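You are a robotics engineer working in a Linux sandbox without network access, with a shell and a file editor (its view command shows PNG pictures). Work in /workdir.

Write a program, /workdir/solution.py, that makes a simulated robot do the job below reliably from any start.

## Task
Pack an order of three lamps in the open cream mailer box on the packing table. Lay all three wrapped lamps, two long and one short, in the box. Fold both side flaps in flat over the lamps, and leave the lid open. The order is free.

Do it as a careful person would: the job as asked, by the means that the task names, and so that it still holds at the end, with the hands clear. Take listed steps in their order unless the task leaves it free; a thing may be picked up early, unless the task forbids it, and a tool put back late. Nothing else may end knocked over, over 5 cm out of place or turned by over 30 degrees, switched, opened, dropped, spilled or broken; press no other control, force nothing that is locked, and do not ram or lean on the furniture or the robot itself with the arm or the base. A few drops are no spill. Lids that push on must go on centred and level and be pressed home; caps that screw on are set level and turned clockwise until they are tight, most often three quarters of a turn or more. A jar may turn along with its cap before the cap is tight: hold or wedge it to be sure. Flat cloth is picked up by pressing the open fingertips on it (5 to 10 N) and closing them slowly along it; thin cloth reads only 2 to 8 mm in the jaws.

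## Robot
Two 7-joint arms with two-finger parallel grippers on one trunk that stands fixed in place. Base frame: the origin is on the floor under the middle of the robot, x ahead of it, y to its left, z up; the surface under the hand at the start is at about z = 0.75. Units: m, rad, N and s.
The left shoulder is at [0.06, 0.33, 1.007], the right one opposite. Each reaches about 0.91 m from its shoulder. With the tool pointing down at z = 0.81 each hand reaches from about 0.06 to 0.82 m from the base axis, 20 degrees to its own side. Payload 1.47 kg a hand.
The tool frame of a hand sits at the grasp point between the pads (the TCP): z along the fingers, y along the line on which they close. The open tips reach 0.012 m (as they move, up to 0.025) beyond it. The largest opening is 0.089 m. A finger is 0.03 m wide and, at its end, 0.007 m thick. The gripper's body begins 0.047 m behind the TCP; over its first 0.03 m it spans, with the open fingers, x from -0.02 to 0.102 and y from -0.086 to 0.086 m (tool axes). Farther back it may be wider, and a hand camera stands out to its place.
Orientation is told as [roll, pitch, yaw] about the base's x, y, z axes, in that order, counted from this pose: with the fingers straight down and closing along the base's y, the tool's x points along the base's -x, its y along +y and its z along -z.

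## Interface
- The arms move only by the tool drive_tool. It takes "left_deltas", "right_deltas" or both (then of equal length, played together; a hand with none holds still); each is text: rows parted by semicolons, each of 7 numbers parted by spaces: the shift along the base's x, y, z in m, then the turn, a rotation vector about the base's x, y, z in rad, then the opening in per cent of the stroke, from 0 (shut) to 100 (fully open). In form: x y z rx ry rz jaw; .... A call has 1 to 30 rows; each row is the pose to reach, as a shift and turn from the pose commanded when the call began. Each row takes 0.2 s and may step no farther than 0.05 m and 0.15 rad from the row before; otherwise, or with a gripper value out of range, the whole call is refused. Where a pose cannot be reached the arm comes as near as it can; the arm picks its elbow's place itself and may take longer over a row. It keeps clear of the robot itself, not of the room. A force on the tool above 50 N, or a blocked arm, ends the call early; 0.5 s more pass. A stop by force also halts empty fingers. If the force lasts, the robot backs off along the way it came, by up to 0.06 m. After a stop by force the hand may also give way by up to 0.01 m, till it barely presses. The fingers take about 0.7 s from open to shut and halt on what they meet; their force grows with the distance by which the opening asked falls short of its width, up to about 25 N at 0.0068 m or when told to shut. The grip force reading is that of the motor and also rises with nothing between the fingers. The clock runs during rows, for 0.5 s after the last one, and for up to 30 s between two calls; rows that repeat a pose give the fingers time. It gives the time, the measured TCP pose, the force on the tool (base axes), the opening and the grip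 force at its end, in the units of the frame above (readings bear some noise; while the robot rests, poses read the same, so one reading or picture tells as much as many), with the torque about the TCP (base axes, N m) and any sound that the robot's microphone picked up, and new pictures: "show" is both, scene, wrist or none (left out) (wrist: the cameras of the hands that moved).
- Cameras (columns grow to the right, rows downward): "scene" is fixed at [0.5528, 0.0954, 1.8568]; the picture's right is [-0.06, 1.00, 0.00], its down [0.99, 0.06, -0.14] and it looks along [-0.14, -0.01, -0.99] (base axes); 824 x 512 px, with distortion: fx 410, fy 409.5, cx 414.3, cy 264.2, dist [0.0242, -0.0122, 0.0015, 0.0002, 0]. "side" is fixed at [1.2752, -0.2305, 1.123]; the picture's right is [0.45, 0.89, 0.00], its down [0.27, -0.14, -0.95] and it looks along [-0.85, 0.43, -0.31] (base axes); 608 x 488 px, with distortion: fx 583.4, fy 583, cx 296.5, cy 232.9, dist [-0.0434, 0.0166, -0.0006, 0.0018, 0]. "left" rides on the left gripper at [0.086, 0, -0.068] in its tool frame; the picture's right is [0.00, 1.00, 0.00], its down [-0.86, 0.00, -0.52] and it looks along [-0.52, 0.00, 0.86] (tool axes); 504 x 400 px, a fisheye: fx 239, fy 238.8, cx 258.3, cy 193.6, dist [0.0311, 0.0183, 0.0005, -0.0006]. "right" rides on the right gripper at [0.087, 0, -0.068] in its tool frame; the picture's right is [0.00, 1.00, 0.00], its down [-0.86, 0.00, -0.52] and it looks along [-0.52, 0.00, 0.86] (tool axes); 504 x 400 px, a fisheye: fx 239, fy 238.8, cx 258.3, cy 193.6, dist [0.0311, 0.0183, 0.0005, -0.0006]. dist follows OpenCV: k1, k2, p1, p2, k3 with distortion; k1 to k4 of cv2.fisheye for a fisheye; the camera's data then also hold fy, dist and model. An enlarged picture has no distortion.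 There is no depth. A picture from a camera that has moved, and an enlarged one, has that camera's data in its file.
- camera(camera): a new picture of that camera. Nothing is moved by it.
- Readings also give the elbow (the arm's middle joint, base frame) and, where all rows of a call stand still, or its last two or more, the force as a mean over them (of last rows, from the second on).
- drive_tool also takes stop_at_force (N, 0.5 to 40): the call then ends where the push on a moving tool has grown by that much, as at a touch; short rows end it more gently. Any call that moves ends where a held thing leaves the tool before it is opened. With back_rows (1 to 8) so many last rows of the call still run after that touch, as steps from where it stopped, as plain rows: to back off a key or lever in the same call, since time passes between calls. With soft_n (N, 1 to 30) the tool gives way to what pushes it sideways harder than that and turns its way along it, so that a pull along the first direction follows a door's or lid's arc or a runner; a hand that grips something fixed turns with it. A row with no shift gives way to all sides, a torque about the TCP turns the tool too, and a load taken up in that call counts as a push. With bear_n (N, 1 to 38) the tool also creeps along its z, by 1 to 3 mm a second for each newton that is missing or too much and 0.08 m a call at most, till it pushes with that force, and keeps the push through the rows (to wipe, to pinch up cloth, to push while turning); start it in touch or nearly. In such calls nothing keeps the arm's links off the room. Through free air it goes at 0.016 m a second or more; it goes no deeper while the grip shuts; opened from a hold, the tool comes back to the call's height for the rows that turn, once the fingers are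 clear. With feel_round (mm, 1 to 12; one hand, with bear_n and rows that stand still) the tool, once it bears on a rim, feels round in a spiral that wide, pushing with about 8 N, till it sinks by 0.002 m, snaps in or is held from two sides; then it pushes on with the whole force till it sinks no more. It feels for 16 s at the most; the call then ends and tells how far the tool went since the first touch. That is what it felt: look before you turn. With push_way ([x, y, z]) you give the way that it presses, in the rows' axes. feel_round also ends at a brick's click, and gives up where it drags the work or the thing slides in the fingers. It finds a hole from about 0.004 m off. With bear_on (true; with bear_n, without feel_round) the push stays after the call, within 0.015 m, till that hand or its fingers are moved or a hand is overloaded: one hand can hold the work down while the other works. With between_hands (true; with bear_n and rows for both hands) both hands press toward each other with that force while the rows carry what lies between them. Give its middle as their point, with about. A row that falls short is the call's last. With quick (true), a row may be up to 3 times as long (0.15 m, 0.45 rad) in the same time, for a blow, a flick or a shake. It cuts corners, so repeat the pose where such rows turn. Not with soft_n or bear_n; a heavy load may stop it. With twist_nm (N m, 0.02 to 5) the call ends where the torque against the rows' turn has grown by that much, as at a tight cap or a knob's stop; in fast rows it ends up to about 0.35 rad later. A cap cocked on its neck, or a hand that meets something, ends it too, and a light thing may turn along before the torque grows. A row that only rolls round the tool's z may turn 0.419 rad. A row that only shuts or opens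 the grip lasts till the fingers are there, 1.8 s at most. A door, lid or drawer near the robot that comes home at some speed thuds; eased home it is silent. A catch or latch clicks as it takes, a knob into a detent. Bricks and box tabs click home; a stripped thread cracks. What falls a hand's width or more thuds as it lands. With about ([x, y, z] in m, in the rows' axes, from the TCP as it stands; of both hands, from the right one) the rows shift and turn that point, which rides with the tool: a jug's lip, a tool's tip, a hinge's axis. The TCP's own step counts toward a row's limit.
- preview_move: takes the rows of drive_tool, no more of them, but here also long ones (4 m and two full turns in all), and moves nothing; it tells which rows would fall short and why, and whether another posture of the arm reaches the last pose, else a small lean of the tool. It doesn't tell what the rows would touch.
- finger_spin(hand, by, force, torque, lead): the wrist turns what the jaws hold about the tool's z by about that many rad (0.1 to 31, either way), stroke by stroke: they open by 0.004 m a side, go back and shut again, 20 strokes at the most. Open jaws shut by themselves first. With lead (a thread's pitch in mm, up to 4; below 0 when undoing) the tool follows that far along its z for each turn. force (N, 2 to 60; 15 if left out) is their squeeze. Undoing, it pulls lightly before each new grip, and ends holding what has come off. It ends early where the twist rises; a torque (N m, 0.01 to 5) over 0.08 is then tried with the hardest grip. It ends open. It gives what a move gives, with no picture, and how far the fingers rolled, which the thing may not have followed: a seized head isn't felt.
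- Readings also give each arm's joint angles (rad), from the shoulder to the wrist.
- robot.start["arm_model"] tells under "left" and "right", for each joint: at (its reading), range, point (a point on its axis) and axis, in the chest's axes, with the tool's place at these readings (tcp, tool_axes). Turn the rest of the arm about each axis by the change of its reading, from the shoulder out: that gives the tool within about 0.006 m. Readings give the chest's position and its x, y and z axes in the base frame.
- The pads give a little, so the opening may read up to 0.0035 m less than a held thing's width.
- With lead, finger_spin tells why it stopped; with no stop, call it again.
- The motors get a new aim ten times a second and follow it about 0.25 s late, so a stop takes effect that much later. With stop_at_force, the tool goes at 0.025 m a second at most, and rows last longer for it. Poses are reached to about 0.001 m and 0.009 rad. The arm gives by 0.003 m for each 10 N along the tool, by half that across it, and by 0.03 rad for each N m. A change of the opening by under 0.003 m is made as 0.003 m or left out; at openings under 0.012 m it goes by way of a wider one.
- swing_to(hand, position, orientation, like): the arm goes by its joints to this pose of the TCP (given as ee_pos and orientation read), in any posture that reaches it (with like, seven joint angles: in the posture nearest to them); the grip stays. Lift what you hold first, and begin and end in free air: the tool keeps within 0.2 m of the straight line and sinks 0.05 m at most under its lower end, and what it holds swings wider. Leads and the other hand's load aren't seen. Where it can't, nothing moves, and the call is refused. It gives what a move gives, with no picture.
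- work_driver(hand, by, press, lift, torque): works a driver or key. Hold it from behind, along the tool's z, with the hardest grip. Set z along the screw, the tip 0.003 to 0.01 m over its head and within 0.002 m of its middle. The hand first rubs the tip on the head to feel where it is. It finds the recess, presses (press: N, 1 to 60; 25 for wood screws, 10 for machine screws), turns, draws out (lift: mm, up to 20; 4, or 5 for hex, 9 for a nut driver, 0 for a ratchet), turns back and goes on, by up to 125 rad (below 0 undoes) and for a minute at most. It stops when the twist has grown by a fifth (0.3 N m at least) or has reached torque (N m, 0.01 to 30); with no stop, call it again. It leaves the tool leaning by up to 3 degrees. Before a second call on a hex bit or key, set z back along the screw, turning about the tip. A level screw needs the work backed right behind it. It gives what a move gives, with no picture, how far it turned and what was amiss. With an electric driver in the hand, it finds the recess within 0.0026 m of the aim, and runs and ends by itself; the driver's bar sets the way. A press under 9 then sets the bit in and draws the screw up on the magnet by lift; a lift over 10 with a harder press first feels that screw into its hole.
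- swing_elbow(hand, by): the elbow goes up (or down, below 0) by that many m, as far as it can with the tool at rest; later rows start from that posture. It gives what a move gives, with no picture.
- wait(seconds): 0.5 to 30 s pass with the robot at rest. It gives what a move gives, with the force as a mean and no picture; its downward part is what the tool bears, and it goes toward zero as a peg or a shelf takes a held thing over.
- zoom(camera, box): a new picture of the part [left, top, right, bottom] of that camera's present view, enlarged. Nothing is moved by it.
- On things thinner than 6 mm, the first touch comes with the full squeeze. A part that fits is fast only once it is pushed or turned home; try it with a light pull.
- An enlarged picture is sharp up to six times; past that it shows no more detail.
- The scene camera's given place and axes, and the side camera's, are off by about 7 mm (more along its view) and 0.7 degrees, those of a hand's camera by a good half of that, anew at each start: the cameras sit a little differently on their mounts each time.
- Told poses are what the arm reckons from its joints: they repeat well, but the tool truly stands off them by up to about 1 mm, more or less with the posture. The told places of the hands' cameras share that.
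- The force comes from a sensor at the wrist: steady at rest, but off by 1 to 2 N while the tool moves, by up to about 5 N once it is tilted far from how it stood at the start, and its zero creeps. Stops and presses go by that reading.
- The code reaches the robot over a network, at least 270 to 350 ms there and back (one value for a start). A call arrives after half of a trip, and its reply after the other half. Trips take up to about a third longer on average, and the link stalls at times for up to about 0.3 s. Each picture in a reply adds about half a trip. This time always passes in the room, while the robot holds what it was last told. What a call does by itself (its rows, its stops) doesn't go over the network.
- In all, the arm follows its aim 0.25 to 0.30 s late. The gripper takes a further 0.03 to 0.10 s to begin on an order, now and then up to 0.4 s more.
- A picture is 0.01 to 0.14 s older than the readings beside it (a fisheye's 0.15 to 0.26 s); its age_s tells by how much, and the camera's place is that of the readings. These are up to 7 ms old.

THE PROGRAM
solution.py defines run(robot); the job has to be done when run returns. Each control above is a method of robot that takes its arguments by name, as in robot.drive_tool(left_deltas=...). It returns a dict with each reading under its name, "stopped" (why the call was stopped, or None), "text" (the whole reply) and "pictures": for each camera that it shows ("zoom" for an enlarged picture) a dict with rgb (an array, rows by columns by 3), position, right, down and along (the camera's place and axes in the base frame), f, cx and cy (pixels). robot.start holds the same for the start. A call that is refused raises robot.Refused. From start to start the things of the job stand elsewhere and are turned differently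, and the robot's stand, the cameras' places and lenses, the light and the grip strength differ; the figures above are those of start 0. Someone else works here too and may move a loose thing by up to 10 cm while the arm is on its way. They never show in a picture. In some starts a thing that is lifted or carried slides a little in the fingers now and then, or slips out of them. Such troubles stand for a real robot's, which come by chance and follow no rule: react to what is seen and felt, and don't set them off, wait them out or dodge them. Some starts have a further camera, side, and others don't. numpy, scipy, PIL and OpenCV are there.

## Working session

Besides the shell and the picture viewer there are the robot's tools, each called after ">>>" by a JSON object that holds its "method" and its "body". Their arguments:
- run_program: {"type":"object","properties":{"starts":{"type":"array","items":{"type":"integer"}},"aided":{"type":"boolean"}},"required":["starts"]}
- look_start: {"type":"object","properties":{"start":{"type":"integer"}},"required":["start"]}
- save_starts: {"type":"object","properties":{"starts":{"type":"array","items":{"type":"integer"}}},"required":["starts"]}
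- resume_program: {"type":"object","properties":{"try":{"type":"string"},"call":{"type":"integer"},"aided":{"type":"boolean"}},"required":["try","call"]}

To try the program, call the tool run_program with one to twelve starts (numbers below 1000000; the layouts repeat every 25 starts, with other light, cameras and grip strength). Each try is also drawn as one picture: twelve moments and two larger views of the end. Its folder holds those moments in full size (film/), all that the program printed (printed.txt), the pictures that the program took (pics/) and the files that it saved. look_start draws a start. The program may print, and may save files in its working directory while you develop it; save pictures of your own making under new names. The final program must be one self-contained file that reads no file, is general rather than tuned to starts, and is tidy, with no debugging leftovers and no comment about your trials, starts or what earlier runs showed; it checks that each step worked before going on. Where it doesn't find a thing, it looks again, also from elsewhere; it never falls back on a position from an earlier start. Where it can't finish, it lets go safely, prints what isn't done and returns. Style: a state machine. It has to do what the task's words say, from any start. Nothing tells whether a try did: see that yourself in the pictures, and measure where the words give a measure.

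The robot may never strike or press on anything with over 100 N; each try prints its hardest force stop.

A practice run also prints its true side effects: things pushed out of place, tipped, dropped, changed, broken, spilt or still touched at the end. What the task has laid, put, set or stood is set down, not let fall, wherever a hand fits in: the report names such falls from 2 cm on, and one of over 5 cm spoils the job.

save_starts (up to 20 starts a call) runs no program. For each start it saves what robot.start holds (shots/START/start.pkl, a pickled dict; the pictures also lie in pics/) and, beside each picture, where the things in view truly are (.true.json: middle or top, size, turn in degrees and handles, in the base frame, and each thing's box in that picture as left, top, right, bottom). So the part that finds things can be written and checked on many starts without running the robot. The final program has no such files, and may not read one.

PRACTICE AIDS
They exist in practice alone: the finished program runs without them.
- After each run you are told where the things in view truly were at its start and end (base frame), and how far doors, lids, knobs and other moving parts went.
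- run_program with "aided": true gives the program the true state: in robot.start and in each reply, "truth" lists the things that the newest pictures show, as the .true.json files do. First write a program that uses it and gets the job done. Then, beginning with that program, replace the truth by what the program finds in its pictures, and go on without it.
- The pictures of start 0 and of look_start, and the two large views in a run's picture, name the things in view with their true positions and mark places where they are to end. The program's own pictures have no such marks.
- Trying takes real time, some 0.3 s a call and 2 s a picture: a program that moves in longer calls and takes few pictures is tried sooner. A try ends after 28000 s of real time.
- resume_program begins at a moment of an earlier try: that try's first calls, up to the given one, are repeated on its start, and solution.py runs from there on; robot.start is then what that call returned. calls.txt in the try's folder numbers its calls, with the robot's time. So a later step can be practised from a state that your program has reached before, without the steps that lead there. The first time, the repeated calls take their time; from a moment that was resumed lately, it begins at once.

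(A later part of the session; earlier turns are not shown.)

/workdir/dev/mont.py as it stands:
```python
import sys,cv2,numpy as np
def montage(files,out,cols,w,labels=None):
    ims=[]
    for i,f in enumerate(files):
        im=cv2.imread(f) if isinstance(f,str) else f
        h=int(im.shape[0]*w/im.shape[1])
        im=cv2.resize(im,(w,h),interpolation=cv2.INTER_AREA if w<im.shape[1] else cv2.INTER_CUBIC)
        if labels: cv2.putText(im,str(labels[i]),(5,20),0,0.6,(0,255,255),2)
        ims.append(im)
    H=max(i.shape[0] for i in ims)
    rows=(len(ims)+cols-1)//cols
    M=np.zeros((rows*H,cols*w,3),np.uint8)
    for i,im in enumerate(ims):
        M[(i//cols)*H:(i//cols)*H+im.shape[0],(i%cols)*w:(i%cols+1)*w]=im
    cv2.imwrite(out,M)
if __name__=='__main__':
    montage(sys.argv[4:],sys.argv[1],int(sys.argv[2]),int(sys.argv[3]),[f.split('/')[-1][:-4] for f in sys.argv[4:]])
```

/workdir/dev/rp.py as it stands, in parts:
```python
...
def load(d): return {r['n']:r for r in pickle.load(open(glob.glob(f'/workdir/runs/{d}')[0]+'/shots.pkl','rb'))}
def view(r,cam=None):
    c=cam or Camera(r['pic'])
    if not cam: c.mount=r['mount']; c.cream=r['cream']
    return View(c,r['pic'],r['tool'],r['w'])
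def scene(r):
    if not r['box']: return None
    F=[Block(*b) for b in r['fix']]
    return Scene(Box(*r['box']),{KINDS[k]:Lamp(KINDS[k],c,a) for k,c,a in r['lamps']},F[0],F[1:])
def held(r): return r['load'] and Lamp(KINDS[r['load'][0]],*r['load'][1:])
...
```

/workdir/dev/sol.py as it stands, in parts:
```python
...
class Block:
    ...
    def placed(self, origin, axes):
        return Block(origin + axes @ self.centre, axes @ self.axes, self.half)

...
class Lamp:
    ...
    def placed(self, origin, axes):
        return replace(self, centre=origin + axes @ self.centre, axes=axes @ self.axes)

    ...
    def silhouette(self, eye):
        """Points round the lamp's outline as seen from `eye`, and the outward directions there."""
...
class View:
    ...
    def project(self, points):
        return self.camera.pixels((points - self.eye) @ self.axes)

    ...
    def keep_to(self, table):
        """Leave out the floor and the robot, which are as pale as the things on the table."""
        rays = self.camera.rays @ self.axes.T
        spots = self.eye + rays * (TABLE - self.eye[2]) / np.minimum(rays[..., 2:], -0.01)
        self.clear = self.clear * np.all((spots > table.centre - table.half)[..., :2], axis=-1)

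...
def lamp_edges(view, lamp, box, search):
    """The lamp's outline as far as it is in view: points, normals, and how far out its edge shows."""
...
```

>>> {"method": "run_program", "body": {"starts": [1100,1201,1302,1403,1504,1605,1706,1807,2008,2109,2210,2311]}}

```text
start 1100: the program ran to its end; ended at 318 s after 154 calls; force stops 0; side effects: none; picture: runs/023_start1100/film.png
truly, at the start (base frame, m): long wrapped lamp middle [0.404, -0.033, 0.771], turned 39.0 degrees; mailer box top [0.751, 0.201, 0.753], turned -163.0 degrees; long wrapped lamp middle [0.242, -0.014, 0.771], turned -140.0 degrees; short wrapped lamp middle [0.404, 0.234, 0.771], turned -168.0 degrees; mailer box right flap middle [0.644, 0.165, 0.843], turned to 110.0 degrees (shut 0.0, open 180.0); mailer box left flap middle [0.859, 0.232, 0.843], turned to 110.0 degrees (shut 0.0, open 180.0); white weighing tray middle [0.545, 0.558, 0.762], turned -90.0 degrees; mailer box middle [0.751, 0.201, 0.78], turned -163.0 degrees; green pass sticker middle [0.5, 0.651, 0.751], turned -90.0 degrees; green pass sticker middle [0.55, 0.655, 0.751], turned -80.0 degrees; sticker sheet middle [0.55, 0.655, 0.75], turned -86.0 degrees
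truly, at the end (base frame, m): long wrapped lamp middle [0.732, 0.264, 0.774], turned 104.0 degrees; mailer box top [0.751, 0.2, 0.753], turned -163.0 degrees; long wrapped lamp middle [0.776, 0.142, 0.774], turned -70.0 degrees; short wrapped lamp middle [0.751, 0.207, 0.774], turned 105.0 degrees; mailer box right flap middle [0.692, 0.179, 0.808], turned to -0.0 degrees (shut 0.0, open 180.0); mailer box left flap middle [0.812, 0.216, 0.808], turned to -0.0 degrees (shut 0.0, open 180.0); white weighing tray middle [0.545, 0.558, 0.762], turned -90.0 degrees; sticker sheet middle [0.55, 0.655, 0.75], turned -86.0 degrees
truly, parts that move: mailer box right flap turns from 0 (shut) to 180 (open) degrees: 110 at the start, -0 to 110.1 on the way, -0 at the end; mailer box left flap turns from 0 (shut) to 180 (open) degrees: 110 at the start, -0 to 110.1 on the way, -0 at the end; parcel scale tare button slides from 0 (shut) to 2 (open) mm: -0 at the start, -0 to -0 on the way, -0 at the end; mailer box lid turns from 0 (shut) to 180 (open) degrees: 180.9 at the start, 180.9 to 182.3 on the way, 182.3 at the end; mailer box tuck flap turns from 90 (shut) to 0 (open) degrees: 68 at the start, 67.9 to 68 on the way, 67.9 at the end
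All three lamps lie in the box, both side flaps are folded in, and the lid is open.

start 1201: the program ran to its end; ended at 406 s after 187 calls; force stops 0; side effects: none; picture: runs/023_start1201/film.png
truly, at the start (base frame, m): long wrapped lamp middle [0.335, -0.101, 0.771], turned -156.0 degrees; mailer box top [0.827, 0.004, 0.753], turned 86.0 degrees; long wrapped lamp middle [0.345, -0.271, 0.771], turned 92.0 degrees; short wrapped lamp middle [0.478, 0.189, 0.771], turned 65.0 degrees; mailer box right flap middle [0.832, 0.116, 0.843], turned to 110.0 degrees (shut 0.0, open 180.0); mailer box left flap middle [0.817, -0.108, 0.843], turned to 110.0 degrees (shut 0.0, open 180.0); mailer box tuck flap middle [0.554, 0.022, 0.824], turned to 68.0 degrees (shut 90.0, open 0.0); mailer box lid middle [0.647, 0.016, 0.81], turned to 180.9 degrees (shut 0.0, open 180.0); blue bin middle [0.699, -0.332, 0.815], turned -96.0 degrees; large bubble wrap sheet middle [0.711, -0.334, 0.774], its own corners [[0.585, -0.223, 0.793], [0.556, -0.414, 0.786], [0.849, -0.444, 0.789], [0.859, -0.252, 0.789]], 89% lying open; small bubble wrap sheet middle [0.699, -0.333, 0.755], its own corners [[0.562, -0.235, 0.755], [0.547, -0.406, 0.755], [0.836, -0.432, 0.755], [0.851, -0.261, 0.755]], 100% lying open; small bubble wrap sheet middle [0.707, -0.332, 0.76], its own corners [[0.572, -0.231, 0.76], [0.554, -0.402, 0.76], [0.842, -0.433, 0.76], [0.86, -0.262, 0.76]], 100% lying open; small bubble wrap sheet middle [0.717, -0.334, 0.765], its own corners [[0.581, -0.235, 0.765], [0.565, -0.406, 0.765], [0.853, -0.434, 0.764], [0.87, -0.262, 0.765]], 100% lying open
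truly, at the end (base frame, m): long wrapped lamp middle [0.755, 0.011, 0.774], turned 174.0 degrees; mailer box top [0.824, 0.004, 0.753], turned 86.0 degrees; long wrapped lamp middle [0.876, 0.01, 0.774], turned 8.0 degrees; short wrapped lamp middle [0.811, 0.003, 0.774], turned -6.0 degrees; mailer box right flap middle [0.826, 0.067, 0.808], turned to -0.0 degrees (shut 0.0, open 180.0); mailer box left flap middle [0.817, -0.058, 0.808], turned to -0.0 degrees (shut 0.0, open 180.0); green pass sticker middle [0.55, 0.651, 0.751], turned -90.0 degrees; white weighing tray middle [0.595, 0.558, 0.762], turned -90.0 degrees
truly, parts that move: mailer box right flap turns from 0 (shut) to 180 (open) degrees: 110 at the start, -0 to 111.9 on the way, -0 at the end; mailer box left flap turns from 0 (shut) to 180 (open) degrees: 110 at the start, -0 to 110.1 on the way, -0 at the end; mailer box tuck flap turns from 90 (shut) to 0 (open) degrees: 68 at the start, 67.9 to 68 on the way, 67.9 at the end; mailer box lid turns from 0 (shut) to 180 (open) degrees: 180.9 at the start, 180.9 to 183.6 on the way, 183.6 at the end
All three lamps lie in the box, both side flaps are folded in, and the lid is open.

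start 1302: the program ran to its end; ended at 336 s after 156 calls; force stops 0; side effects: none; picture: runs/023_start1302/film.png
truly, at the start (base frame, m): long wrapped lamp middle [0.325, 0.059, 0.771], turned 108.0 degrees; mailer box top [0.654, 0.213, 0.753], turned -150.0 degrees; long wrapped lamp middle [0.397, -0.202, 0.771], turned 151.0 degrees; short wrapped lamp middle [0.357, 0.183, 0.771], turned -131.0 degrees; mailer box right flap middle [0.558, 0.154, 0.843], turned to 110.0 degrees (shut 0.0, open 180.0); mailer box left flap middle [0.753, 0.268, 0.843], turned to 110.0 degrees (shut 0.0, open 180.0); mailer box lid middle [0.745, 0.057, 0.81], turned to 180.9 degrees (shut 0.0, open 180.0); mailer box tuck flap middle [0.792, -0.023, 0.824], turned to 68.0 degrees (shut 90.0, open 0.0); mailer box middle [0.654, 0.213, 0.78], turned -150.0 degrees; blue bin middle [0.699, -0.332, 0.815], turned -96.0 degrees; white weighing tray middle [0.595, 0.558, 0.762], turned -90.0 degrees; large bubble wrap sheet middle [0.711, -0.334, 0.774], its own corners [[0.585, -0.223, 0.793], [0.556, -0.414, 0.786], [0.849, -0.444, 0.789], [0.859, -0.252, 0.789]], 89% lying open; small bubble wrap sheet middle [0.699, -0.333, 0.755], its own corners [[0.562, -0.235, 0.755], [0.547, -0.406, 0.755], [0.836, -0.432, 0.755], [0.851, -0.261, 0.755]], 100% lying open; small bubble wrap sheet middle [0.707, -0.332, 0.76], its own corners [[0.572, -0.231, 0.76], [0.554, -0.402, 0.76], [0.842, -0.433, 0.76], [0.86, -0.262, 0.76]], 100% lying open; small bubble wrap sheet middle [0.717, -0.334, 0.765], its own corners [[0.581, -0.235, 0.765], [0.565, -0.406, 0.765], [0.853, -0.434, 0.764], [0.87, -0.262, 0.765]], 100% lying open
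truly, at the end (base frame, m): long wrapped lamp middle [0.622, 0.271, 0.774], turned 117.0 degrees; mailer box top [0.654, 0.213, 0.753], turned -150.0 degrees; long wrapped lamp middle [0.693, 0.164, 0.774], turned 126.0 degrees; short wrapped lamp middle [0.643, 0.209, 0.774], turned -62.0 degrees; mailer box right flap middle [0.601, 0.179, 0.808], turned to -0.0 degrees (shut 0.0, open 180.0); mailer box left flap middle [0.71, 0.242, 0.808], turned to -0.0 degrees (shut 0.0, open 180.0); white weighing tray middle [0.595, 0.558, 0.762], turned -90.0 degrees
truly, parts that move: mailer box right flap turns from 0 (shut) to 180 (open) degrees: 110 at the start, -0 to 110.1 on the way, -0 at the end; mailer box left flap turns from 0 (shut) to 180 (open) degrees: 110 at the start, -0 to 110.1 on the way, -0 at the end; mailer box lid turns from 0 (shut) to 180 (open) degrees: 180.9 at the start, 180.9 to 181.9 on the way, 181.9 at the end; mailer box tuck flap turns from 90 (shut) to 0 (open) degrees: 68 at the start, 67.9 to 68 on the way, 67.9 at the end
All three lamps lie in the box, both side flaps are folded in, and the lid is open.

start 1403: the program ran to its end; ended at 334 s after 157 calls; force stops 0; side effects: none; picture: runs/023_start1403/film.png
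truly, at the start (base frame, m): long wrapped lamp middle [0.535, -0.042, 0.771], turned -149.0 degrees; mailer box top [0.755, -0.013, 0.753], turned 41.0 degrees; long wrapped lamp middle [0.382, -0.337, 0.771], turned -93.0 degrees; short wrapped lamp middle [0.307, 0.213, 0.771], turned -115.0 degrees; mailer box right flap middle [0.838, 0.063, 0.843], turned to 110.0 degrees (shut 0.0, open 180.0); mailer box left flap middle [0.669, -0.086, 0.843], turned to 110.0 degrees (shut 0.0, open 180.0); mailer box tuck flap middle [0.573, 0.191, 0.824], turned to 68.0 degrees (shut 90.0, open 0.0); mailer box lid middle [0.636, 0.122, 0.81], turned to 180.9 degrees (shut 0.0, open 180.0); blue bin middle [0.699, -0.382, 0.815], turned -96.0 degrees; large bubble wrap sheet middle [0.711, -0.384, 0.774], its own corners [[0.585, -0.273, 0.793], [0.556, -0.464, 0.786], [0.849, -0.494, 0.789], [0.859, -0.302, 0.789]], 89% lying open; small bubble wrap sheet middle [0.699, -0.383, 0.755], its own corners [[0.562, -0.285, 0.755], [0.547, -0.456, 0.755], [0.836, -0.482, 0.755], [0.851, -0.311, 0.755]], 100% lying open; small bubble wrap sheet middle [0.707, -0.382, 0.76], its own corners [[0.572, -0.281, 0.76], [0.554, -0.452, 0.76], [0.842, -0.483, 0.76], [0.86, -0.312, 0.76]], 100% lying open; mailer box middle [0.755, -0.013, 0.78], turned 41.0 degrees; small bubble wrap sheet middle [0.717, -0.384, 0.765], its own corners [[0.581, -0.285, 0.765], [0.565, -0.456, 0.765], [0.853, -0.484, 0.764], [0.87, -0.312, 0.765]], 100% lying open
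truly, at the end (base frame, m): long wrapped lamp middle [0.715, 0.038, 0.774], turned -54.0 degrees; mailer box top [0.755, -0.013, 0.753], turned 41.0 degrees; long wrapped lamp middle [0.799, -0.057, 0.774], turned -45.0 degrees; short wrapped lamp middle [0.748, -0.018, 0.774], turned 130.0 degrees; mailer box right flap middle [0.801, 0.03, 0.808], turned to -0.0 degrees (shut 0.0, open 180.0); mailer box left flap middle [0.706, -0.053, 0.808], turned to -0.0 degrees (shut 0.0, open 180.0); green pass sticker middle [0.55, 0.601, 0.751], turned -90.0 degrees; white weighing tray middle [0.595, 0.508, 0.762], turned -90.0 degrees; parcel scale tare button middle [0.538, 0.74, 0.769], slid to -0.0 (shut 0.0, open 0.002); green pass sticker middle [0.6, 0.605, 0.751], turned -80.0 degrees; sticker sheet middle [0.6, 0.605, 0.75], turned -86.0 degrees
truly, parts that move: mailer box right flap turns from 0 (shut) to 180 (open) degrees: 110 at the start, -0 to 110.1 on the way, -0 at the end; mailer box left flap turns from 0 (shut) to 180 (open) degrees: 110 at the start, -0 to 110.1 on the way, -0 at the end; mailer box tuck flap turns from 90 (shut) to 0 (open) degrees: 68 at the start, 67.9 to 68 on the way, 67.9 at the end; mailer box lid turns from 0 (shut) to 180 (open) degrees: 180.9 at the start, 180.9 to 182 on the way, 182 at the end; parcel scale tare button slides from 0 (shut) to 2 (open) mm: -0 at the start, -0 to -0 on the way, -0 at the end
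All three lamps lie in the box, both side flaps are folded in, and the lid is open.

start 1504: the program ran to its end; ended at 389 s after 178 calls; force stops 0; side effects: none; picture: runs/023_start1504/film.png
truly, at the start (base frame, m): long wrapped lamp middle [0.379, 0.012, 0.771], turned -95.0 degrees; mailer box top [0.853, 0.097, 0.753], turned 85.0 degrees; long wrapped lamp middle [0.398, -0.414, 0.771], turned -1.0 degrees; short wrapped lamp middle [0.428, 0.259, 0.771], turned -17.0 degrees; mailer box right flap middle [0.861, 0.209, 0.843], turned to 110.0 degrees (shut 0.0, open 180.0); mailer box left flap middle [0.84, -0.015, 0.843], turned to 110.0 degrees (shut 0.0, open 180.0); mailer box tuck flap middle [0.581, 0.122, 0.824], turned to 68.0 degrees (shut 90.0, open 0.0); mailer box lid middle [0.674, 0.113, 0.81], turned to 180.9 degrees (shut 0.0, open 180.0)
truly, at the end (base frame, m): long wrapped lamp middle [0.915, 0.084, 0.774], turned 169.0 degrees; mailer box top [0.85, 0.096, 0.753], turned 85.0 degrees; long wrapped lamp middle [0.787, 0.084, 0.774], turned -3.0 degrees; short wrapped lamp middle [0.853, 0.092, 0.774], turned -8.0 degrees; mailer box right flap middle [0.854, 0.159, 0.808], turned to -0.0 degrees (shut 0.0, open 180.0); mailer box left flap middle [0.842, 0.034, 0.808], turned to -0.0 degrees (shut 0.0, open 180.0); green pass sticker middle [0.55, 0.601, 0.751], turned -90.0 degrees; white weighing tray middle [0.595, 0.508, 0.762], turned -90.0 degrees; parcel scale tare button middle [0.538, 0.74, 0.769], slid to -0.0 (shut 0.0, open 0.002); green pass sticker middle [0.6, 0.605, 0.751], turned -80.0 degrees; sticker sheet middle [0.6, 0.605, 0.75], turned -86.0 degrees
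truly, parts that move: mailer box right flap turns from 0 (shut) to 180 (open) degrees: 110 at the start, -0 to 113.6 on the way, -0 at the end; mailer box left flap turns from 0 (shut) to 180 (open) degrees: 110 at the start, -0 to 110.1 on the way, -0 at the end; mailer box tuck flap turns from 90 (shut) to 0 (open) degrees: 68 at the start, 67.9 to 68 on the way, 67.9 at the end; mailer box lid turns from 0 (shut) to 180 (open) degrees: 180.9 at the start, 180.9 to 183 on the way, 183 at the end; parcel scale tare button slides from 0 (shut) to 2 (open) mm: -0 at the start, -0 to -0 on the way, -0 at the end
All three lamps lie in the box, both side flaps are folded in, and the lid is open.

start 1605: the program ran to its end; ended at 385 s after 178 calls; force stops 0; side effects: none; picture: runs/023_start1605/film.png
truly, at the start (base frame, m): long wrapped lamp middle [0.325, -0.007, 0.771], turned 42.0 degrees; mailer box top [0.706, 0.202, 0.753], turned 151.0 degrees; long wrapped lamp middle [0.625, -0.076, 0.771], turned 102.0 degrees; short wrapped lamp middle [0.322, 0.2, 0.771], turned 41.0 degrees; mailer box right flap middle [0.607, 0.255, 0.843], turned to 110.0 degrees (shut 0.0, open 180.0); mailer box left flap middle [0.803, 0.145, 0.843], turned to 110.0 degrees (shut 0.0, open 180.0); mailer box tuck flap middle [0.573, -0.037, 0.824], turned to 68.0 degrees (shut 90.0, open 0.0); mailer box lid middle [0.618, 0.045, 0.81], turned to 180.9 degrees (shut 0.0, open 180.0); white weighing tray middle [0.595, 0.558, 0.762], turned -90.0 degrees; mailer box middle [0.706, 0.202, 0.78], turned 151.0 degrees
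truly, at the end (base frame, m): long wrapped lamp middle [0.679, 0.14, 0.774], turned 65.0 degrees; mailer box top [0.706, 0.2, 0.753], turned 151.0 degrees; long wrapped lamp middle [0.742, 0.248, 0.774], turned 57.0 degrees; short wrapped lamp middle [0.696, 0.201, 0.774], turned 59.0 degrees; mailer box right flap middle [0.65, 0.228, 0.808], turned to -0.0 degrees (shut 0.0, open 180.0); mailer box left flap middle [0.76, 0.167, 0.808], turned to -0.0 degrees (shut 0.0, open 180.0); white weighing tray middle [0.595, 0.558, 0.762], turned -90.0 degrees
truly, parts that move: mailer box right flap turns from 0 (shut) to 180 (open) degrees: 110 at the start, -0 to 110.3 on the way, -0 at the end; mailer box left flap turns from 0 (shut) to 180 (open) degrees: 110 at the start, -0 to 110.1 on the way, -0 at the end; mailer box tuck flap turns from 90 (shut) to 0 (open) degrees: 68 at the start, 67.9 to 68 on the way, 67.9 at the end; mailer box lid turns from 0 (shut) to 180 (open) degrees: 180.9 at the start, 180.9 to 182.9 on the way, 182.9 at the end
All three lamps lie in the box, both side flaps are folded in, and the lid is open.

start 1706: the program ran to its end; ended at 354 s after 158 calls; force stops 0; side effects: none; picture: runs/023_start1706/film.png
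truly, at the start (base frame, m): long wrapped lamp middle [0.419, 0.13, 0.771], turned -176.0 degrees; mailer box top [0.643, 0.035, 0.753], turned -101.0 degrees; long wrapped lamp middle [0.305, -0.221, 0.771], turned -110.0 degrees; short wrapped lamp middle [0.24, 0.102, 0.771], turned -103.0 degrees; mailer box right flap middle [0.623, -0.076, 0.843], turned to 110.0 degrees (shut 0.0, open 180.0); mailer box left flap middle [0.668, 0.145, 0.843], turned to 110.0 degrees (shut 0.0, open 180.0); mailer box middle [0.643, 0.035, 0.78], turned -101.0 degrees; blue bin middle [0.649, -0.382, 0.815], turned -96.0 degrees; large bubble wrap sheet middle [0.661, -0.384, 0.774], its own corners [[0.535, -0.273, 0.793], [0.506, -0.464, 0.786], [0.799, -0.494, 0.789], [0.809, -0.302, 0.789]], 89% lying open; white weighing tray middle [0.545, 0.508, 0.762], turned -90.0 degrees; small bubble wrap sheet middle [0.649, -0.383, 0.755], its own corners [[0.512, -0.285, 0.755], [0.497, -0.456, 0.755], [0.786, -0.482, 0.755], [0.801, -0.311, 0.755]], 100% lying open; small bubble wrap sheet middle [0.657, -0.382, 0.76], its own corners [[0.522, -0.281, 0.76], [0.504, -0.452, 0.76], [0.792, -0.483, 0.76], [0.81, -0.312, 0.76]], 100% lying open; small bubble wrap sheet middle [0.667, -0.384, 0.765], its own corners [[0.531, -0.285, 0.765], [0.515, -0.456, 0.765], [0.803, -0.484, 0.764], [0.82, -0.312, 0.765]], 100% lying open
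truly, at the end (base frame, m): long wrapped lamp middle [0.576, 0.047, 0.774], turned -12.0 degrees; mailer box top [0.643, 0.035, 0.753], turned -101.0 degrees; long wrapped lamp middle [0.7, 0.02, 0.774], turned -13.0 degrees; short wrapped lamp middle [0.636, 0.039, 0.774], turned -11.0 degrees; mailer box right flap middle [0.633, -0.027, 0.808], turned to -0.0 degrees (shut 0.0, open 180.0); mailer box left flap middle [0.658, 0.096, 0.808], turned to -0.0 degrees (shut 0.0, open 180.0); green pass sticker middle [0.5, 0.601, 0.751], turned -90.0 degrees; white weighing tray middle [0.545, 0.508, 0.762], turned -90.0 degrees; green pass sticker middle [0.55, 0.605, 0.751], turned -80.0 degrees; sticker sheet middle [0.55, 0.605, 0.75], turned -86.0 degrees; green pass sticker middle [0.6, 0.608, 0.751], turned -70.0 degrees
truly, parts that move: mailer box right flap turns from 0 (shut) to 180 (open) degrees: 110 at the start, -0 to 110.1 on the way, -0 at the end; mailer box left flap turns from 0 (shut) to 180 (open) degrees: 110 at the start, -0 to 110.1 on the way, -0 at the end; parcel scale tare button slides from 0 (shut) to 2 (open) mm: -0 at the start, -0 to -0 on the way, -0 at the end; mailer box lid turns from 0 (shut) to 180 (open) degrees: 180.9 at the start, 180.9 to 182 on the way, 182 at the end; mailer box tuck flap turns from 90 (shut) to 0 (open) degrees: 68 at the start, 67.9 to 68 on the way, 67.9 at the end
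All three lamps lie in the box, both side flaps are folded in, and the lid is open.

start 1807: the program ran to its end; ended at 399 s after 179 calls; force stops 0; side effects: none; picture: runs/023_start1807/film.png
truly, at the start (base frame, m): long wrapped lamp middle [0.489, -0.033, 0.771], turned -157.0 degrees; mailer box top [0.764, 0.077, 0.753], turned 122.0 degrees; long wrapped lamp middle [0.303, -0.106, 0.771], turned 67.0 degrees; short wrapped lamp middle [0.459, 0.23, 0.771], turned -54.0 degrees; mailer box right flap middle [0.702, 0.171, 0.843], turned to 110.0 degrees (shut 0.0, open 180.0); mailer box left flap middle [0.822, -0.02, 0.843], turned to 110.0 degrees (shut 0.0, open 180.0); mailer box tuck flap middle [0.533, -0.07, 0.824], turned to 68.0 degrees (shut 90.0, open 0.0); mailer box lid middle [0.612, -0.019, 0.81], turned to 180.9 degrees (shut 0.0, open 180.0); blue bin middle [0.699, -0.332, 0.815], turned -96.0 degrees; large bubble wrap sheet middle [0.711, -0.334, 0.774], its own corners [[0.585, -0.223, 0.793], [0.556, -0.414, 0.786], [0.849, -0.444, 0.789], [0.859, -0.252, 0.789]], 89% lying open; small bubble wrap sheet middle [0.699, -0.333, 0.755], its own corners [[0.562, -0.235, 0.755], [0.547, -0.406, 0.755], [0.836, -0.432, 0.755], [0.851, -0.261, 0.755]], 100% lying open; small bubble wrap sheet middle [0.707, -0.332, 0.76], its own corners [[0.572, -0.231, 0.76], [0.554, -0.402, 0.76], [0.842, -0.433, 0.76], [0.86, -0.262, 0.76]], 100% lying open; small bubble wrap sheet middle [0.717, -0.334, 0.765], its own corners [[0.581, -0.235, 0.765], [0.565, -0.406, 0.765], [0.853, -0.434, 0.764], [0.87, -0.262, 0.765]], 100% lying open
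truly, at the end (base frame, m): long wrapped lamp middle [0.707, 0.038, 0.774], turned -148.0 degrees; mailer box top [0.763, 0.077, 0.753], turned 123.0 degrees; long wrapped lamp middle [0.815, 0.102, 0.774], turned 31.0 degrees; short wrapped lamp middle [0.756, 0.069, 0.774], turned -149.0 degrees; mailer box right flap middle [0.727, 0.129, 0.808], turned to -0.0 degrees (shut 0.0, open 180.0); mailer box left flap middle [0.795, 0.023, 0.808], turned to -0.0 degrees (shut 0.0, open 180.0); green pass sticker middle [0.55, 0.651, 0.751], turned -90.0 degrees; white weighing tray middle [0.595, 0.558, 0.762], turned -90.0 degrees
truly, parts that move: mailer box right flap turns from 0 (shut) to 180 (open) degrees: 110 at the start, -0 to 110.6 on the way, -0 at the end; mailer box left flap turns from 0 (shut) to 180 (open) degrees: 110 at the start, -0 to 110.1 on the way, -0 at the end; mailer box tuck flap turns from 90 (shut) to 0 (open) degrees: 68 at the start, 67.9 to 68 on the way, 67.9 at the end; mailer box lid turns from 0 (shut) to 180 (open) degrees: 180.9 at the start, 180.9 to 182.6 on the way, 182.6 at the end
All three lamps lie in the box, both side flaps are folded in, and the lid is open.

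start 2008: the program ran to its end; ended at 371 s after 177 calls; force stops 0; side effects: none; picture: runs/023_start2008/film.png
truly, at the start (base frame, m): long wrapped lamp middle [0.478, 0.052, 0.771], turned 17.0 degrees; mailer box top [0.684, 0.136, 0.753], turned 63.0 degrees; long wrapped lamp middle [0.345, -0.293, 0.771], turned -131.0 degrees; short wrapped lamp middle [0.491, 0.414, 0.771], turned -79.0 degrees; mailer box right flap middle [0.732, 0.238, 0.843], turned to 110.0 degrees (shut 0.0, open 180.0); mailer box left flap middle [0.632, 0.036, 0.843], turned to 110.0 degrees (shut 0.0, open 180.0); mailer box tuck flap middle [0.439, 0.257, 0.824], turned to 68.0 degrees (shut 90.0, open 0.0); mailer box lid middle [0.523, 0.216, 0.81], turned to 180.9 degrees (shut 0.0, open 180.0); mailer box middle [0.684, 0.136, 0.78], turned 63.0 degrees
truly, at the end (base frame, m): long wrapped lamp middle [0.627, 0.17, 0.774], turned -32.0 degrees; mailer box top [0.684, 0.137, 0.753], turned 63.0 degrees; long wrapped lamp middle [0.742, 0.117, 0.774], turned -23.0 degrees; short wrapped lamp middle [0.683, 0.141, 0.774], turned -28.0 degrees; mailer box right flap middle [0.71, 0.194, 0.808], turned to -0.0 degrees (shut 0.0, open 180.0); mailer box left flap middle [0.654, 0.081, 0.808], turned to -0.0 degrees (shut 0.0, open 180.0); mailer box tuck flap middle [0.439, 0.259, 0.817], turned to 67.9 degrees (shut 90.0, open 0.0); white weighing tray middle [0.595, 0.608, 0.762], turned -90.0 degrees
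truly, parts that move: mailer box right flap turns from 0 (shut) to 180 (open) degrees: 110 at the start, -0 to 111 on the way, -0 at the end; mailer box left flap turns from 0 (shut) to 180 (open) degrees: 110 at the start, -0 to 111 on the way, -0 at the end; mailer box tuck flap turns from 90 (shut) to 0 (open) degrees: 68 at the start, 67.9 to 68 on the way, 67.9 at the end; mailer box lid turns from 0 (shut) to 180 (open) degrees: 180.9 at the start, 180.9 to 182.8 on the way, 182.8 at the end; parcel scale tare button slides from 0 (shut) to 2 (open) mm: -0 at the start, -0 to -0 on the way, -0 at the end
All three lamps lie in the box, both side flaps are folded in, and the lid is open.

start 2109: the program ran to its end; ended at 434 s after 203 calls; force stops 0; side effects: none; picture: runs/023_start2109/film.png
truly, at the start (base frame, m): long wrapped lamp middle [0.326, 0.099, 0.771], turned -42.0 degrees; mailer box top [0.786, 0.084, 0.753], turned -14.0 degrees; long wrapped lamp middle [0.432, -0.217, 0.771], turned 0.0 degrees; short wrapped lamp middle [0.491, 0.125, 0.771], turned 43.0 degrees; mailer box right flap middle [0.896, 0.058, 0.843], turned to 110.0 degrees (shut 0.0, open 180.0); mailer box left flap middle [0.678, 0.114, 0.843], turned to 110.0 degrees (shut 0.0, open 180.0); blue bin middle [0.699, -0.332, 0.815], turned -96.0 degrees; large bubble wrap sheet middle [0.711, -0.334, 0.774], its own corners [[0.585, -0.223, 0.793], [0.556, -0.414, 0.786], [0.849, -0.444, 0.789], [0.859, -0.252, 0.789]], 89% lying open; small bubble wrap sheet middle [0.699, -0.333, 0.755], its own corners [[0.562, -0.235, 0.755], [0.547, -0.406, 0.755], [0.836, -0.432, 0.755], [0.851, -0.261, 0.755]], 100% lying open; small bubble wrap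 sheet middle [0.707, -0.332, 0.76], its own corners [[0.572, -0.231, 0.76], [0.554, -0.402, 0.76], [0.842, -0.433, 0.76], [0.86, -0.262, 0.76]], 100% lying open; small bubble wrap sheet middle [0.717, -0.334, 0.765], its own corners [[0.581, -0.235, 0.765], [0.565, -0.406, 0.765], [0.853, -0.434, 0.764], [0.87, -0.262, 0.765]], 100% lying open
truly, at the end (base frame, m): long wrapped lamp middle [0.809, 0.146, 0.774], turned -110.0 degrees; mailer box top [0.786, 0.084, 0.753], turned -15.0 degrees; long wrapped lamp middle [0.776, 0.086, 0.774], turned 76.0 degrees; short wrapped lamp middle [0.774, 0.02, 0.774], turned 74.0 degrees; mailer box right flap middle [0.848, 0.07, 0.808], turned to -0.0 degrees (shut 0.0, open 180.0); mailer box left flap middle [0.726, 0.102, 0.808], turned to -0.0 degrees (shut 0.0, open 180.0); green pass sticker middle [0.55, 0.651, 0.751], turned -90.0 degrees; white weighing tray middle [0.595, 0.558, 0.762], turned -90.0 degrees
truly, parts that move: mailer box right flap turns from 0 (shut) to 180 (open) degrees: 110 at the start, -0 to 110.1 on the way, -0 at the end; mailer box left flap turns from 0 (shut) to 180 (open) degrees: 110 at the start, -0 to 112.1 on the way, -0 at the end; mailer box lid turns from 0 (shut) to 180 (open) degrees: 180.9 at the start, 180.9 to 182.6 on the way, 182.6 at the end; mailer box tuck flap turns from 90 (shut) to 0 (open) degrees: 68 at the start, 67.9 to 68 on the way, 67.9 at the end
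All three lamps lie in the box, both side flaps are folded in, and the lid is open.

start 2210: the program ran to its end; ended at 409 s after 185 calls; force stops 0; side effects: none; picture: runs/023_start2210/film.png
truly, at the start (base frame, m): long wrapped lamp middle [0.323, -0.106, 0.771], turned 73.0 degrees; mailer box top [0.833, 0.049, 0.753], turned -129.0 degrees; long wrapped lamp middle [0.345, -0.344, 0.771], turned -112.0 degrees; short wrapped lamp middle [0.509, 0.305, 0.771], turned 115.0 degrees; mailer box right flap middle [0.764, -0.041, 0.843], turned to 110.0 degrees (shut 0.0, open 180.0); mailer box left flap middle [0.905, 0.135, 0.843], turned to 110.0 degrees (shut 0.0, open 180.0); blue bin middle [0.649, -0.282, 0.815], turned -96.0 degrees; large bubble wrap sheet middle [0.661, -0.284, 0.774], its own corners [[0.535, -0.173, 0.793], [0.506, -0.364, 0.786], [0.799, -0.394, 0.789], [0.809, -0.202, 0.789]], 89% lying open; small bubble wrap sheet middle [0.649, -0.283, 0.755], its own corners [[0.512, -0.185, 0.755], [0.497, -0.356, 0.755], [0.786, -0.382, 0.755], [0.801, -0.211, 0.755]], 100% lying open; small bubble wrap sheet middle [0.657, -0.282, 0.76], its own corners [[0.522, -0.181, 0.76], [0.504, -0.352, 0.76], [0.792, -0.383, 0.76], [0.81, -0.212, 0.76]], 100% lying open; small bubble wrap sheet middle [0.667, -0.284, 0.765], its own corners [[0.531, -0.185, 0.765], [0.515, -0.356, 0.765], [0.803, -0.384, 0.764], [0.82, -0.212, 0.765]], 100% lying open
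truly, at the end (base frame, m): long wrapped lamp middle [0.782, 0.09, 0.774], turned -42.0 degrees; mailer box top [0.835, 0.046, 0.753], turned -128.0 degrees; long wrapped lamp middle [0.885, 0.01, 0.774], turned -36.0 degrees; short wrapped lamp middle [0.821, 0.045, 0.774], turned 140.0 degrees; mailer box right flap middle [0.798, -0.004, 0.808], turned to -0.0 degrees (shut 0.0, open 180.0); mailer box left flap middle [0.876, 0.094, 0.808], turned to -0.0 degrees (shut 0.0, open 180.0); white weighing tray middle [0.545, 0.608, 0.762], turned -90.0 degrees; sticker sheet middle [0.55, 0.705, 0.75], turned -86.0 degrees
truly, parts that move: mailer box right flap turns from 0 (shut) to 180 (open) degrees: 110 at the start, -0 to 112.9 on the way, -0 at the end; mailer box left flap turns from 0 (shut) to 180 (open) degrees: 110 at the start, -0 to 110.2 on the way, -0 at the end; mailer box lid turns from 0 (shut) to 180 (open) degrees: 180.9 at the start, 180.9 to 184.1 on the way, 184.1 at the end; mailer box tuck flap turns from 90 (shut) to 0 (open) degrees: 68 at the start, 67.9 to 68 on the way, 67.9 at the end
All three lamps lie in the box, both side flaps are folded in, and the lid is open.

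start 2311: the program ran to its end; ended at 344 s after 152 calls; force stops 0; side effects: none; picture: runs/023_start2311/film.png
truly, at the start (base frame, m): long wrapped lamp middle [0.347, -0.072, 0.771], turned 88.0 degrees; mailer box top [0.713, 0.123, 0.753], turned 28.0 degrees; long wrapped lamp middle [0.385, -0.26, 0.771], turned 55.0 degrees; short wrapped lamp middle [0.423, 0.107, 0.771], turned 146.0 degrees; mailer box right flap middle [0.811, 0.178, 0.843], turned to 110.0 degrees (shut 0.0, open 180.0); mailer box left flap middle [0.613, 0.072, 0.843], turned to 110.0 degrees (shut 0.0, open 180.0); mailer box tuck flap middle [0.583, 0.364, 0.824], turned to 68.0 degrees (shut 90.0, open 0.0); mailer box lid middle [0.628, 0.282, 0.81], turned to 180.9 degrees (shut 0.0, open 180.0)
truly, at the end (base frame, m): long wrapped lamp middle [0.674, 0.179, 0.774], turned -63.0 degrees; mailer box top [0.713, 0.123, 0.753], turned 28.0 degrees; long wrapped lamp middle [0.747, 0.071, 0.774], turned 119.0 degrees; short wrapped lamp middle [0.71, 0.127, 0.774], turned -63.0 degrees; mailer box right flap middle [0.767, 0.155, 0.808], turned to -0.0 degrees (shut 0.0, open 180.0); mailer box left flap middle [0.656, 0.095, 0.808], turned to -0.0 degrees (shut 0.0, open 180.0); mailer box tuck flap middle [0.583, 0.364, 0.82], turned to 67.9 degrees (shut 90.0, open 0.0)
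truly, parts that move: mailer box right flap turns from 0 (shut) to 180 (open) degrees: 110 at the start, -0 to 110.1 on the way, -0 at the end; mailer box left flap turns from 0 (shut) to 180 (open) degrees: 110 at the start, -0 to 110.1 on the way, -0 at the end; mailer box tuck flap turns from 90 (shut) to 0 (open) degrees: 68 at the start, 67.9 to 68 on the way, 67.9 at the end; mailer box lid turns from 0 (shut) to 180 (open) degrees: 180.9 at the start, 180.9 to 181.9 on the way, 181.9 at the end
All three lamps lie in the box, both side flaps are folded in, and the lid is open.
```

View /workdir/runs/023_start2210/film.png

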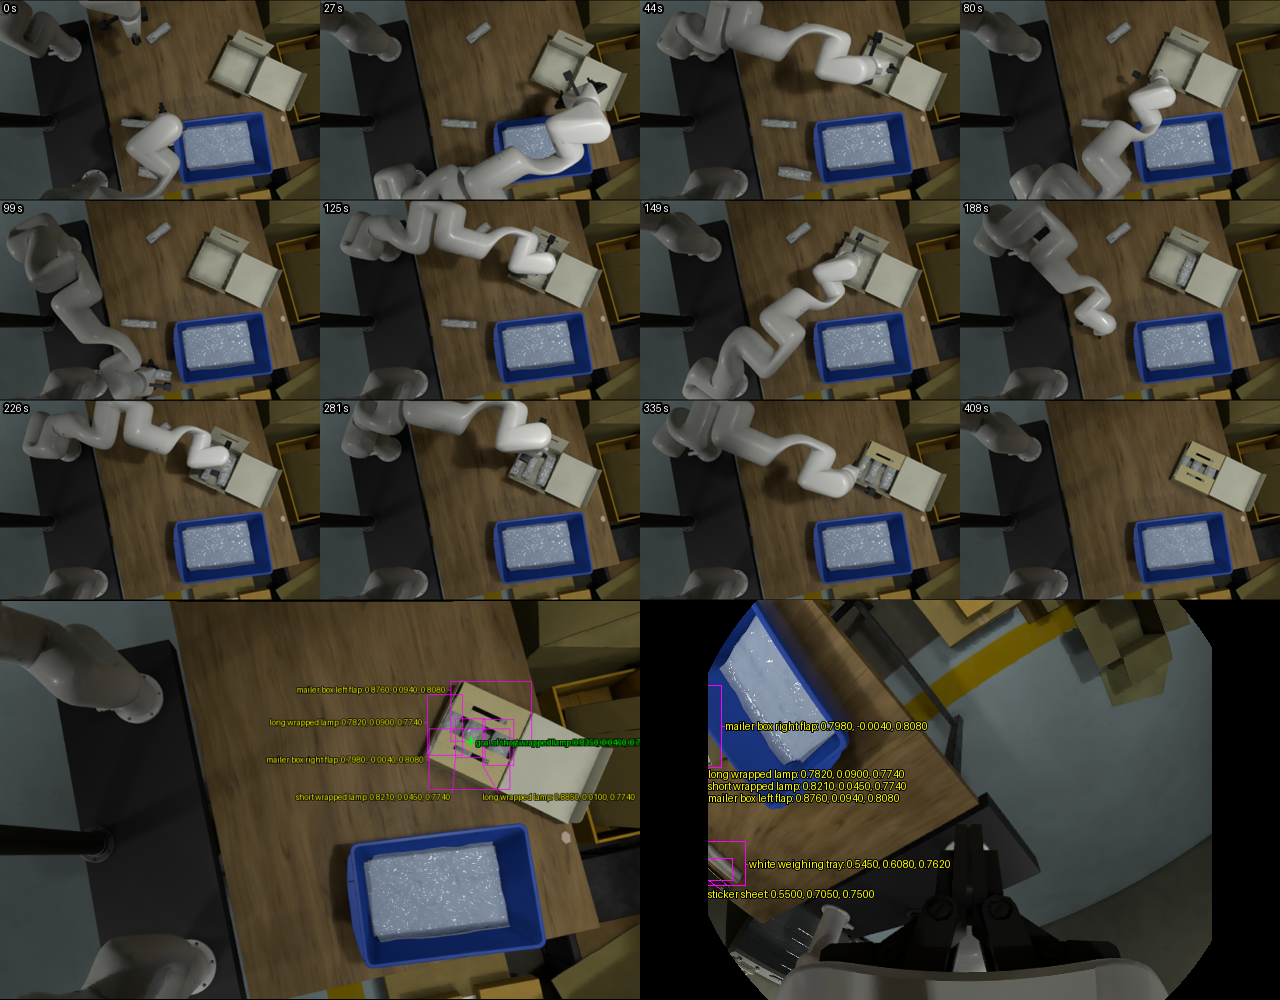

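```bash
cd /workdir; cp solution.py dev/good_023.py; ls runs | grep 021; cat dev/rp.py; cat dev/s.sh dev/lg.sh dev/h.sh; cat dev/ed.py; cat dev/pl.py
```

```text
021_start43
021_start44
021_start45
021_start46
021_start47
021_start48
"""replay: python dev/rp.py RUNDIR cols width n1 n2 ...  -> dev/m.png (model before the look drawn in)"""
import pickle,sys,glob,time
sys.path.insert(0,'/workdir/dev')
from mont import *
from sol import *
np.set_printoptions(precision=1,suppress=True,linewidth=170)
def load(d): return {r['n']:r for r in pickle.load(open(glob.glob(f'/workdir/runs/{d}')[0]+'/shots.pkl','rb'))}
def view(r,cam=None):
    c=cam or Camera(r['pic'])
    if not cam: c.mount=r['mount']; c.cream=r['cream']
    return View(c,r['pic'],r['tool'],r['w'])
def scene(r):
    if not r['box']: return None
    F=[Block(*b) for b in r['fix']]
    return Scene(Box(*r['box']),{KINDS[k]:Lamp(KINDS[k],c,a) for k,c,a in r['lamps']},F[0],F[1:])
def held(r): return r['load'] and Lamp(KINDS[r['load'][0]],*r['load'][1:])
def draw(r,v=None,box=None,lamps=None):
    v=v or view(r); sc=scene(r); im=r['pic']['rgb'][...,::-1].copy()
    box=box or (sc and sc.box)
    if lamps is None: lamps=(list(sc.lamps.values()) if sc else [])+([held(r).placed(*r['tool'])] if r['load'] else [])
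    if box:
        for q in v.project(box.outline()[0][cream_outline(v,box)[0]]): cv2.circle(im,np.int32(q.round()),1,(0,0,255),-1)
    for l in lamps:
        for q in v.project(l.silhouette(v.eye)[0]): cv2.circle(im,np.int32(q.round()),1,(0,255,0),-1)
    cv2.putText(im,f"{r['n']} {r['state']}",(5,20),0,.6,(0,255,255),2)
    return im
if __name__=='__main__':
    S=load(sys.argv[1]); montage([draw(S[int(n)]) for n in sys.argv[4:]],'/workdir/dev/m.png',int(sys.argv[2]),int(sys.argv[3]))
python /workdir/dev/sm.py $1 | sed 's/([lr] p[^)]*)//g; s/; the commanded[^>]*//; s/stopped in//g; s/ row 1 (.... hand): the held thing left the tool; the com//g' | cut -c1-${2:-420}
#!/bin/bash
# lg.sh RUN from to [all]: log lines between call numbers
awk -v a=$2 -v b=$3 '{n=0; for(i=1;i<=3;i++) if($i ~ /^[0-9]+$/){n=$i;break}; if(n) c=n; if(c>=a&&c<=b) print}' /workdir/runs/$1/log.txt | ( [ -n "$4" ] && cat || grep -v '^      \.' ) | sed 's/; the commanded.*got//; s/the force on the tool changed by as much as was asked/F/; s/  */ /g' | cut -c1-260
bash /workdir/dev/lg.sh "$@" | sed 's/B(.*held/held/; s/B(.*|/|/; s/ q \[.*//; s/box\[[^]]*\] true [0-9.,-]*//; s/ fix .*//' | cut -c1-200
import glob
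def sub(n,*pairs):
    p=glob.glob(f'/workdir/dev/src/p{n}_*.py')[0] if isinstance(n,int) else n
    s=open(p).read()
    for a,b in zip(pairs[::2],pairs[1::2]):
        assert s.count(a)==1,(p,a,s.count(a)); s=s.replace(a,b)
    open(p,'w').write(s)
def span(n,a,b,new):
    p=glob.glob(f'/workdir/dev/src/p{n}_*.py')[0] if isinstance(n,int) else n
    s=open(p).read(); assert s.count(a)==1,(a,s.count(a)); i=s.index(a); j=s.index(b,i+len(a)) if b else len(s)
    open(p,'w').write(s[:i]+new+s[j:])
"""planner helpers on recorded states"""
from rp import *
class R:
    start=pickle.load(open('/workdir/shots/0/start.pkl','rb'))
def arms(s=0):
    R.start=pickle.load(open(f'/workdir/shots/{s%25}/start.pkl','rb')); return [Arm(R,n) for n in('left','right')]
NAMES=[f'{n}{s}' for n in('pad','rib','knuckle','link','elbow') for s in '+-']+['palm','housing','camera','stalk','flange','load','load']
def why(sc,point,axes,opening,load=None,k=4):
    body=hand_blocks(opening)+(load.blocks() if load else [])
    on=['wall+x','wall+y','wall-x','wall-y','lid','tuck','flap+','flap-']+['fix']*len(sc.fixtures)+[l.kind.name[:5] for l in sc.lamps.values() for _ in (0,1)]
    g=sorted((round(1e3*float(clearance([b],point,axes,[o])[0]),1),n,m) for b,n in zip(body,NAMES) for o,m in zip(sc.obstacles(),on))
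    return g[:k]
```

```bash
cd /workdir; cat dev/hc.py dev/hr.py; cat dev/t9.py; cat dev/dist.py
```

```text
"""collect carries (held-lamp snapshots with truth) into dev/carries.pkl"""
from rp import *
C=[]
for dd in sorted(glob.glob('/workdir/runs/01[789]*')+glob.glob('/workdir/runs/02[02-9]*')+glob.glob('/workdir/runs/03*')):
    try: S=pickle.load(open(dd+'/shots.pkl','rb'))
    except Exception: continue
    cur=[]
    for prev,r in zip(S,S[1:]+[dict(load=None)]):
        if r['load'] and r['truth']:
            if not cur: cur=[prev]
            cur.append(r)
        elif cur: C.append((dd[14:],cur[:6])); cur=[]
pickle.dump(C,open('/workdir/dev/carries.pkl','wb')); print(len(C),sum(len(c) for _,c in C))
"""regression of follow_held on carries"""
from rp import *
import sol, multiprocessing as mp
from functools import lru_cache
C=pickle.load(open('/workdir/dev/carries.pkl','rb'))
def true_of(r,kind):
    for t in r['truth']:
        if 'lamp' in t['name'] and abs(max(t['size'])-kind.length)<.004: return t
def one(i):
    name,cur=C[i]; h=held(cur[1]); out=[]; cam=None; base=None
    for r in cur[1:]:
        v=view(r,cam); cam=v.camera; sc=scene(r); v.keep_to(sc.table)
        l=sol.follow_held(v,h.placed(*r['tool']),sc.box,sc.lamps.values()); h=l.seen_from(*r['tool'])
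        t=true_of(r,h.kind)
        if t:
            e=(l.centre-t['centre'])@r['tool'][1]*1e3; slid=((t['centre']-r['tool'][0])@r['tool'][1]-held(cur[1]).centre)*1e3
            tp=np.degrees(np.arcsin(np.clip((t['foot_top_z'][1]-t['foot_top_z'][0]-.042)/h.kind.length,0,1)))
            out.append((name,r['n'],e[0],e[2],np.degrees(np.arccos(abs(l.axes[2,2])))-t['tilt'],slid[0],slid[2]))
    return out
if __name__=='__main__':
    for a in sys.argv[1:]: exec(a,vars(sol))
    with mp.Pool(2) as p: R=p.map(one,range(len(C)))
    L=[r[-1] for r in R if r]; E=np.array([r[2:] for r in L])
    print(len(L),'rms',np.sqrt((E**2).mean(0)),'p90',np.percentile(abs(E),90,axis=0))
    for r in sorted(L,key=lambda r:-np.hypot(r[2],r[3])-.5*abs(r[4]))[:7]: print(r[:2],np.array(r[2:]))
    print('slid:',[np.array(r[2:]).round().astype(int).tolist() for r in L if np.hypot(*r[5:])>6])
from pl import *
from t5 import d
run,lay=sys.argv[1],int(sys.argv[2]); S=load(run); A=arms(lay)
for n in map(int,sys.argv[3:]):
    r=S[n]; sc=scene(r)
    # scene recorded is the one BEFORE this look
    for a in A:
        if a.name==r['arm']: a.point,a.axes=r['tool']
    l=sc.lamps[KINDS[0]]
    for a in A:
        st=plan_nudge(sc,[a],l,-1)
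        if st: print(n,d(st),sc.box.to_own(st.way).ravel()*1e3,why(sc.without(KINDS[0]),st.way[0],st.axes,0,k=1),why(sc.without(KINDS[0]),st.way[1],st.axes,0,k=1))
"""scan aided runs for things that moved by themselves, and slides in the jaws"""
from rp import *
import os
for dd in sorted(glob.glob('/workdir/runs/'+sys.argv[1]+'*')):
    if not os.path.exists(dd+'/shots.pkl'): continue
    S=pickle.load(open(dd+'/shots.pkl','rb')); last={}; out=[]; rel={}
    for r in S:
        for t in r['truth']:
            if 'lamp' in t['name']:
                k=KINDS.index(min(KINDS,key=lambda k:abs(k.length-max(t['size'])))); c=np.array(t['centre'])
                if r['load'] and r['load'][0]==k:
                    o=(c-r['tool'][0])@r['tool'][1]
                    if k in rel and norm(o-rel[k])>0.004: out.append(f"{r['n']}:slide{k}{(o-rel[k])*1e3}")
                    rel[k]=o; last.pop(k,None)
                else:
                    if r['state']=='pick' and norm(c-r['tool'][0])<0.04: rel[k]=(c-r['tool'][0])@r['tool'][1]
                    inb=r['box'] and Box(*r['box']).surrounds(c)
                    if k in last and norm(c-last[k])>0.008 and not inb: out.append(f"{r['n']}:moved{k}{(c-last[k])*1e3}")
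                    last[k]=c
            elif t['name']=='mailer box right flap':
                c=np.array(t['pivot'])
                if 'b' in last and norm(c-last['b'])>0.008 and r['state']!='slide': out.append(f"{r['n']}:{r['state']}:box{(c-last['b'])*1e3}")
                last['b']=c
    if out: print(dd[14:],*out)
```

```bash
cd /workdir/dev; cat > t14.py <<'E'
from rp import *
C=pickle.load(open('carries.pkl','rb'))
bad=[(n,c) for n,c in C if held(c[1]).traced is None]
print(len(bad),[(n,c[0]['n']) for n,c in bad][:30])
ims=[]
for n,c in bad[::max(1,len(bad)//4)][:4]:
    for r in (c[0],c[1],c[2]):
        v=view(r); sc=scene(r); v.keep_to(sc.table); l=held(c[1]).placed(*r['tool'])
        im=r['pic']['rgb'][...,::-1].copy(); im[v.clear==0]=im[v.clear==0]*[.7,.7,1]
        p,nn,m=lamp_edges(v,l,sc.box,.008)
        for q in v.project(l.silhouette(v.eye)[0]): cv2.circle(im,np.int32(q.round()),1,(255,0,0),-1)
        for q,mm in zip(v.project(p+np.nan_to_num(m)[:,None]*nn),m): cv2.circle(im,np.int32(q.round()),3,(0,255,0) if np.isfinite(mm) else (0,0,255),-1)
        ims.append(im)
montage(ims,'m.png',3,420)
E
python t14.py
```

```text
5 [('017_start14', 99), ('018_start6', 98), ('022_start317014', 65), ('022_start317014', 109), ('022_start404115', 79)]
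```

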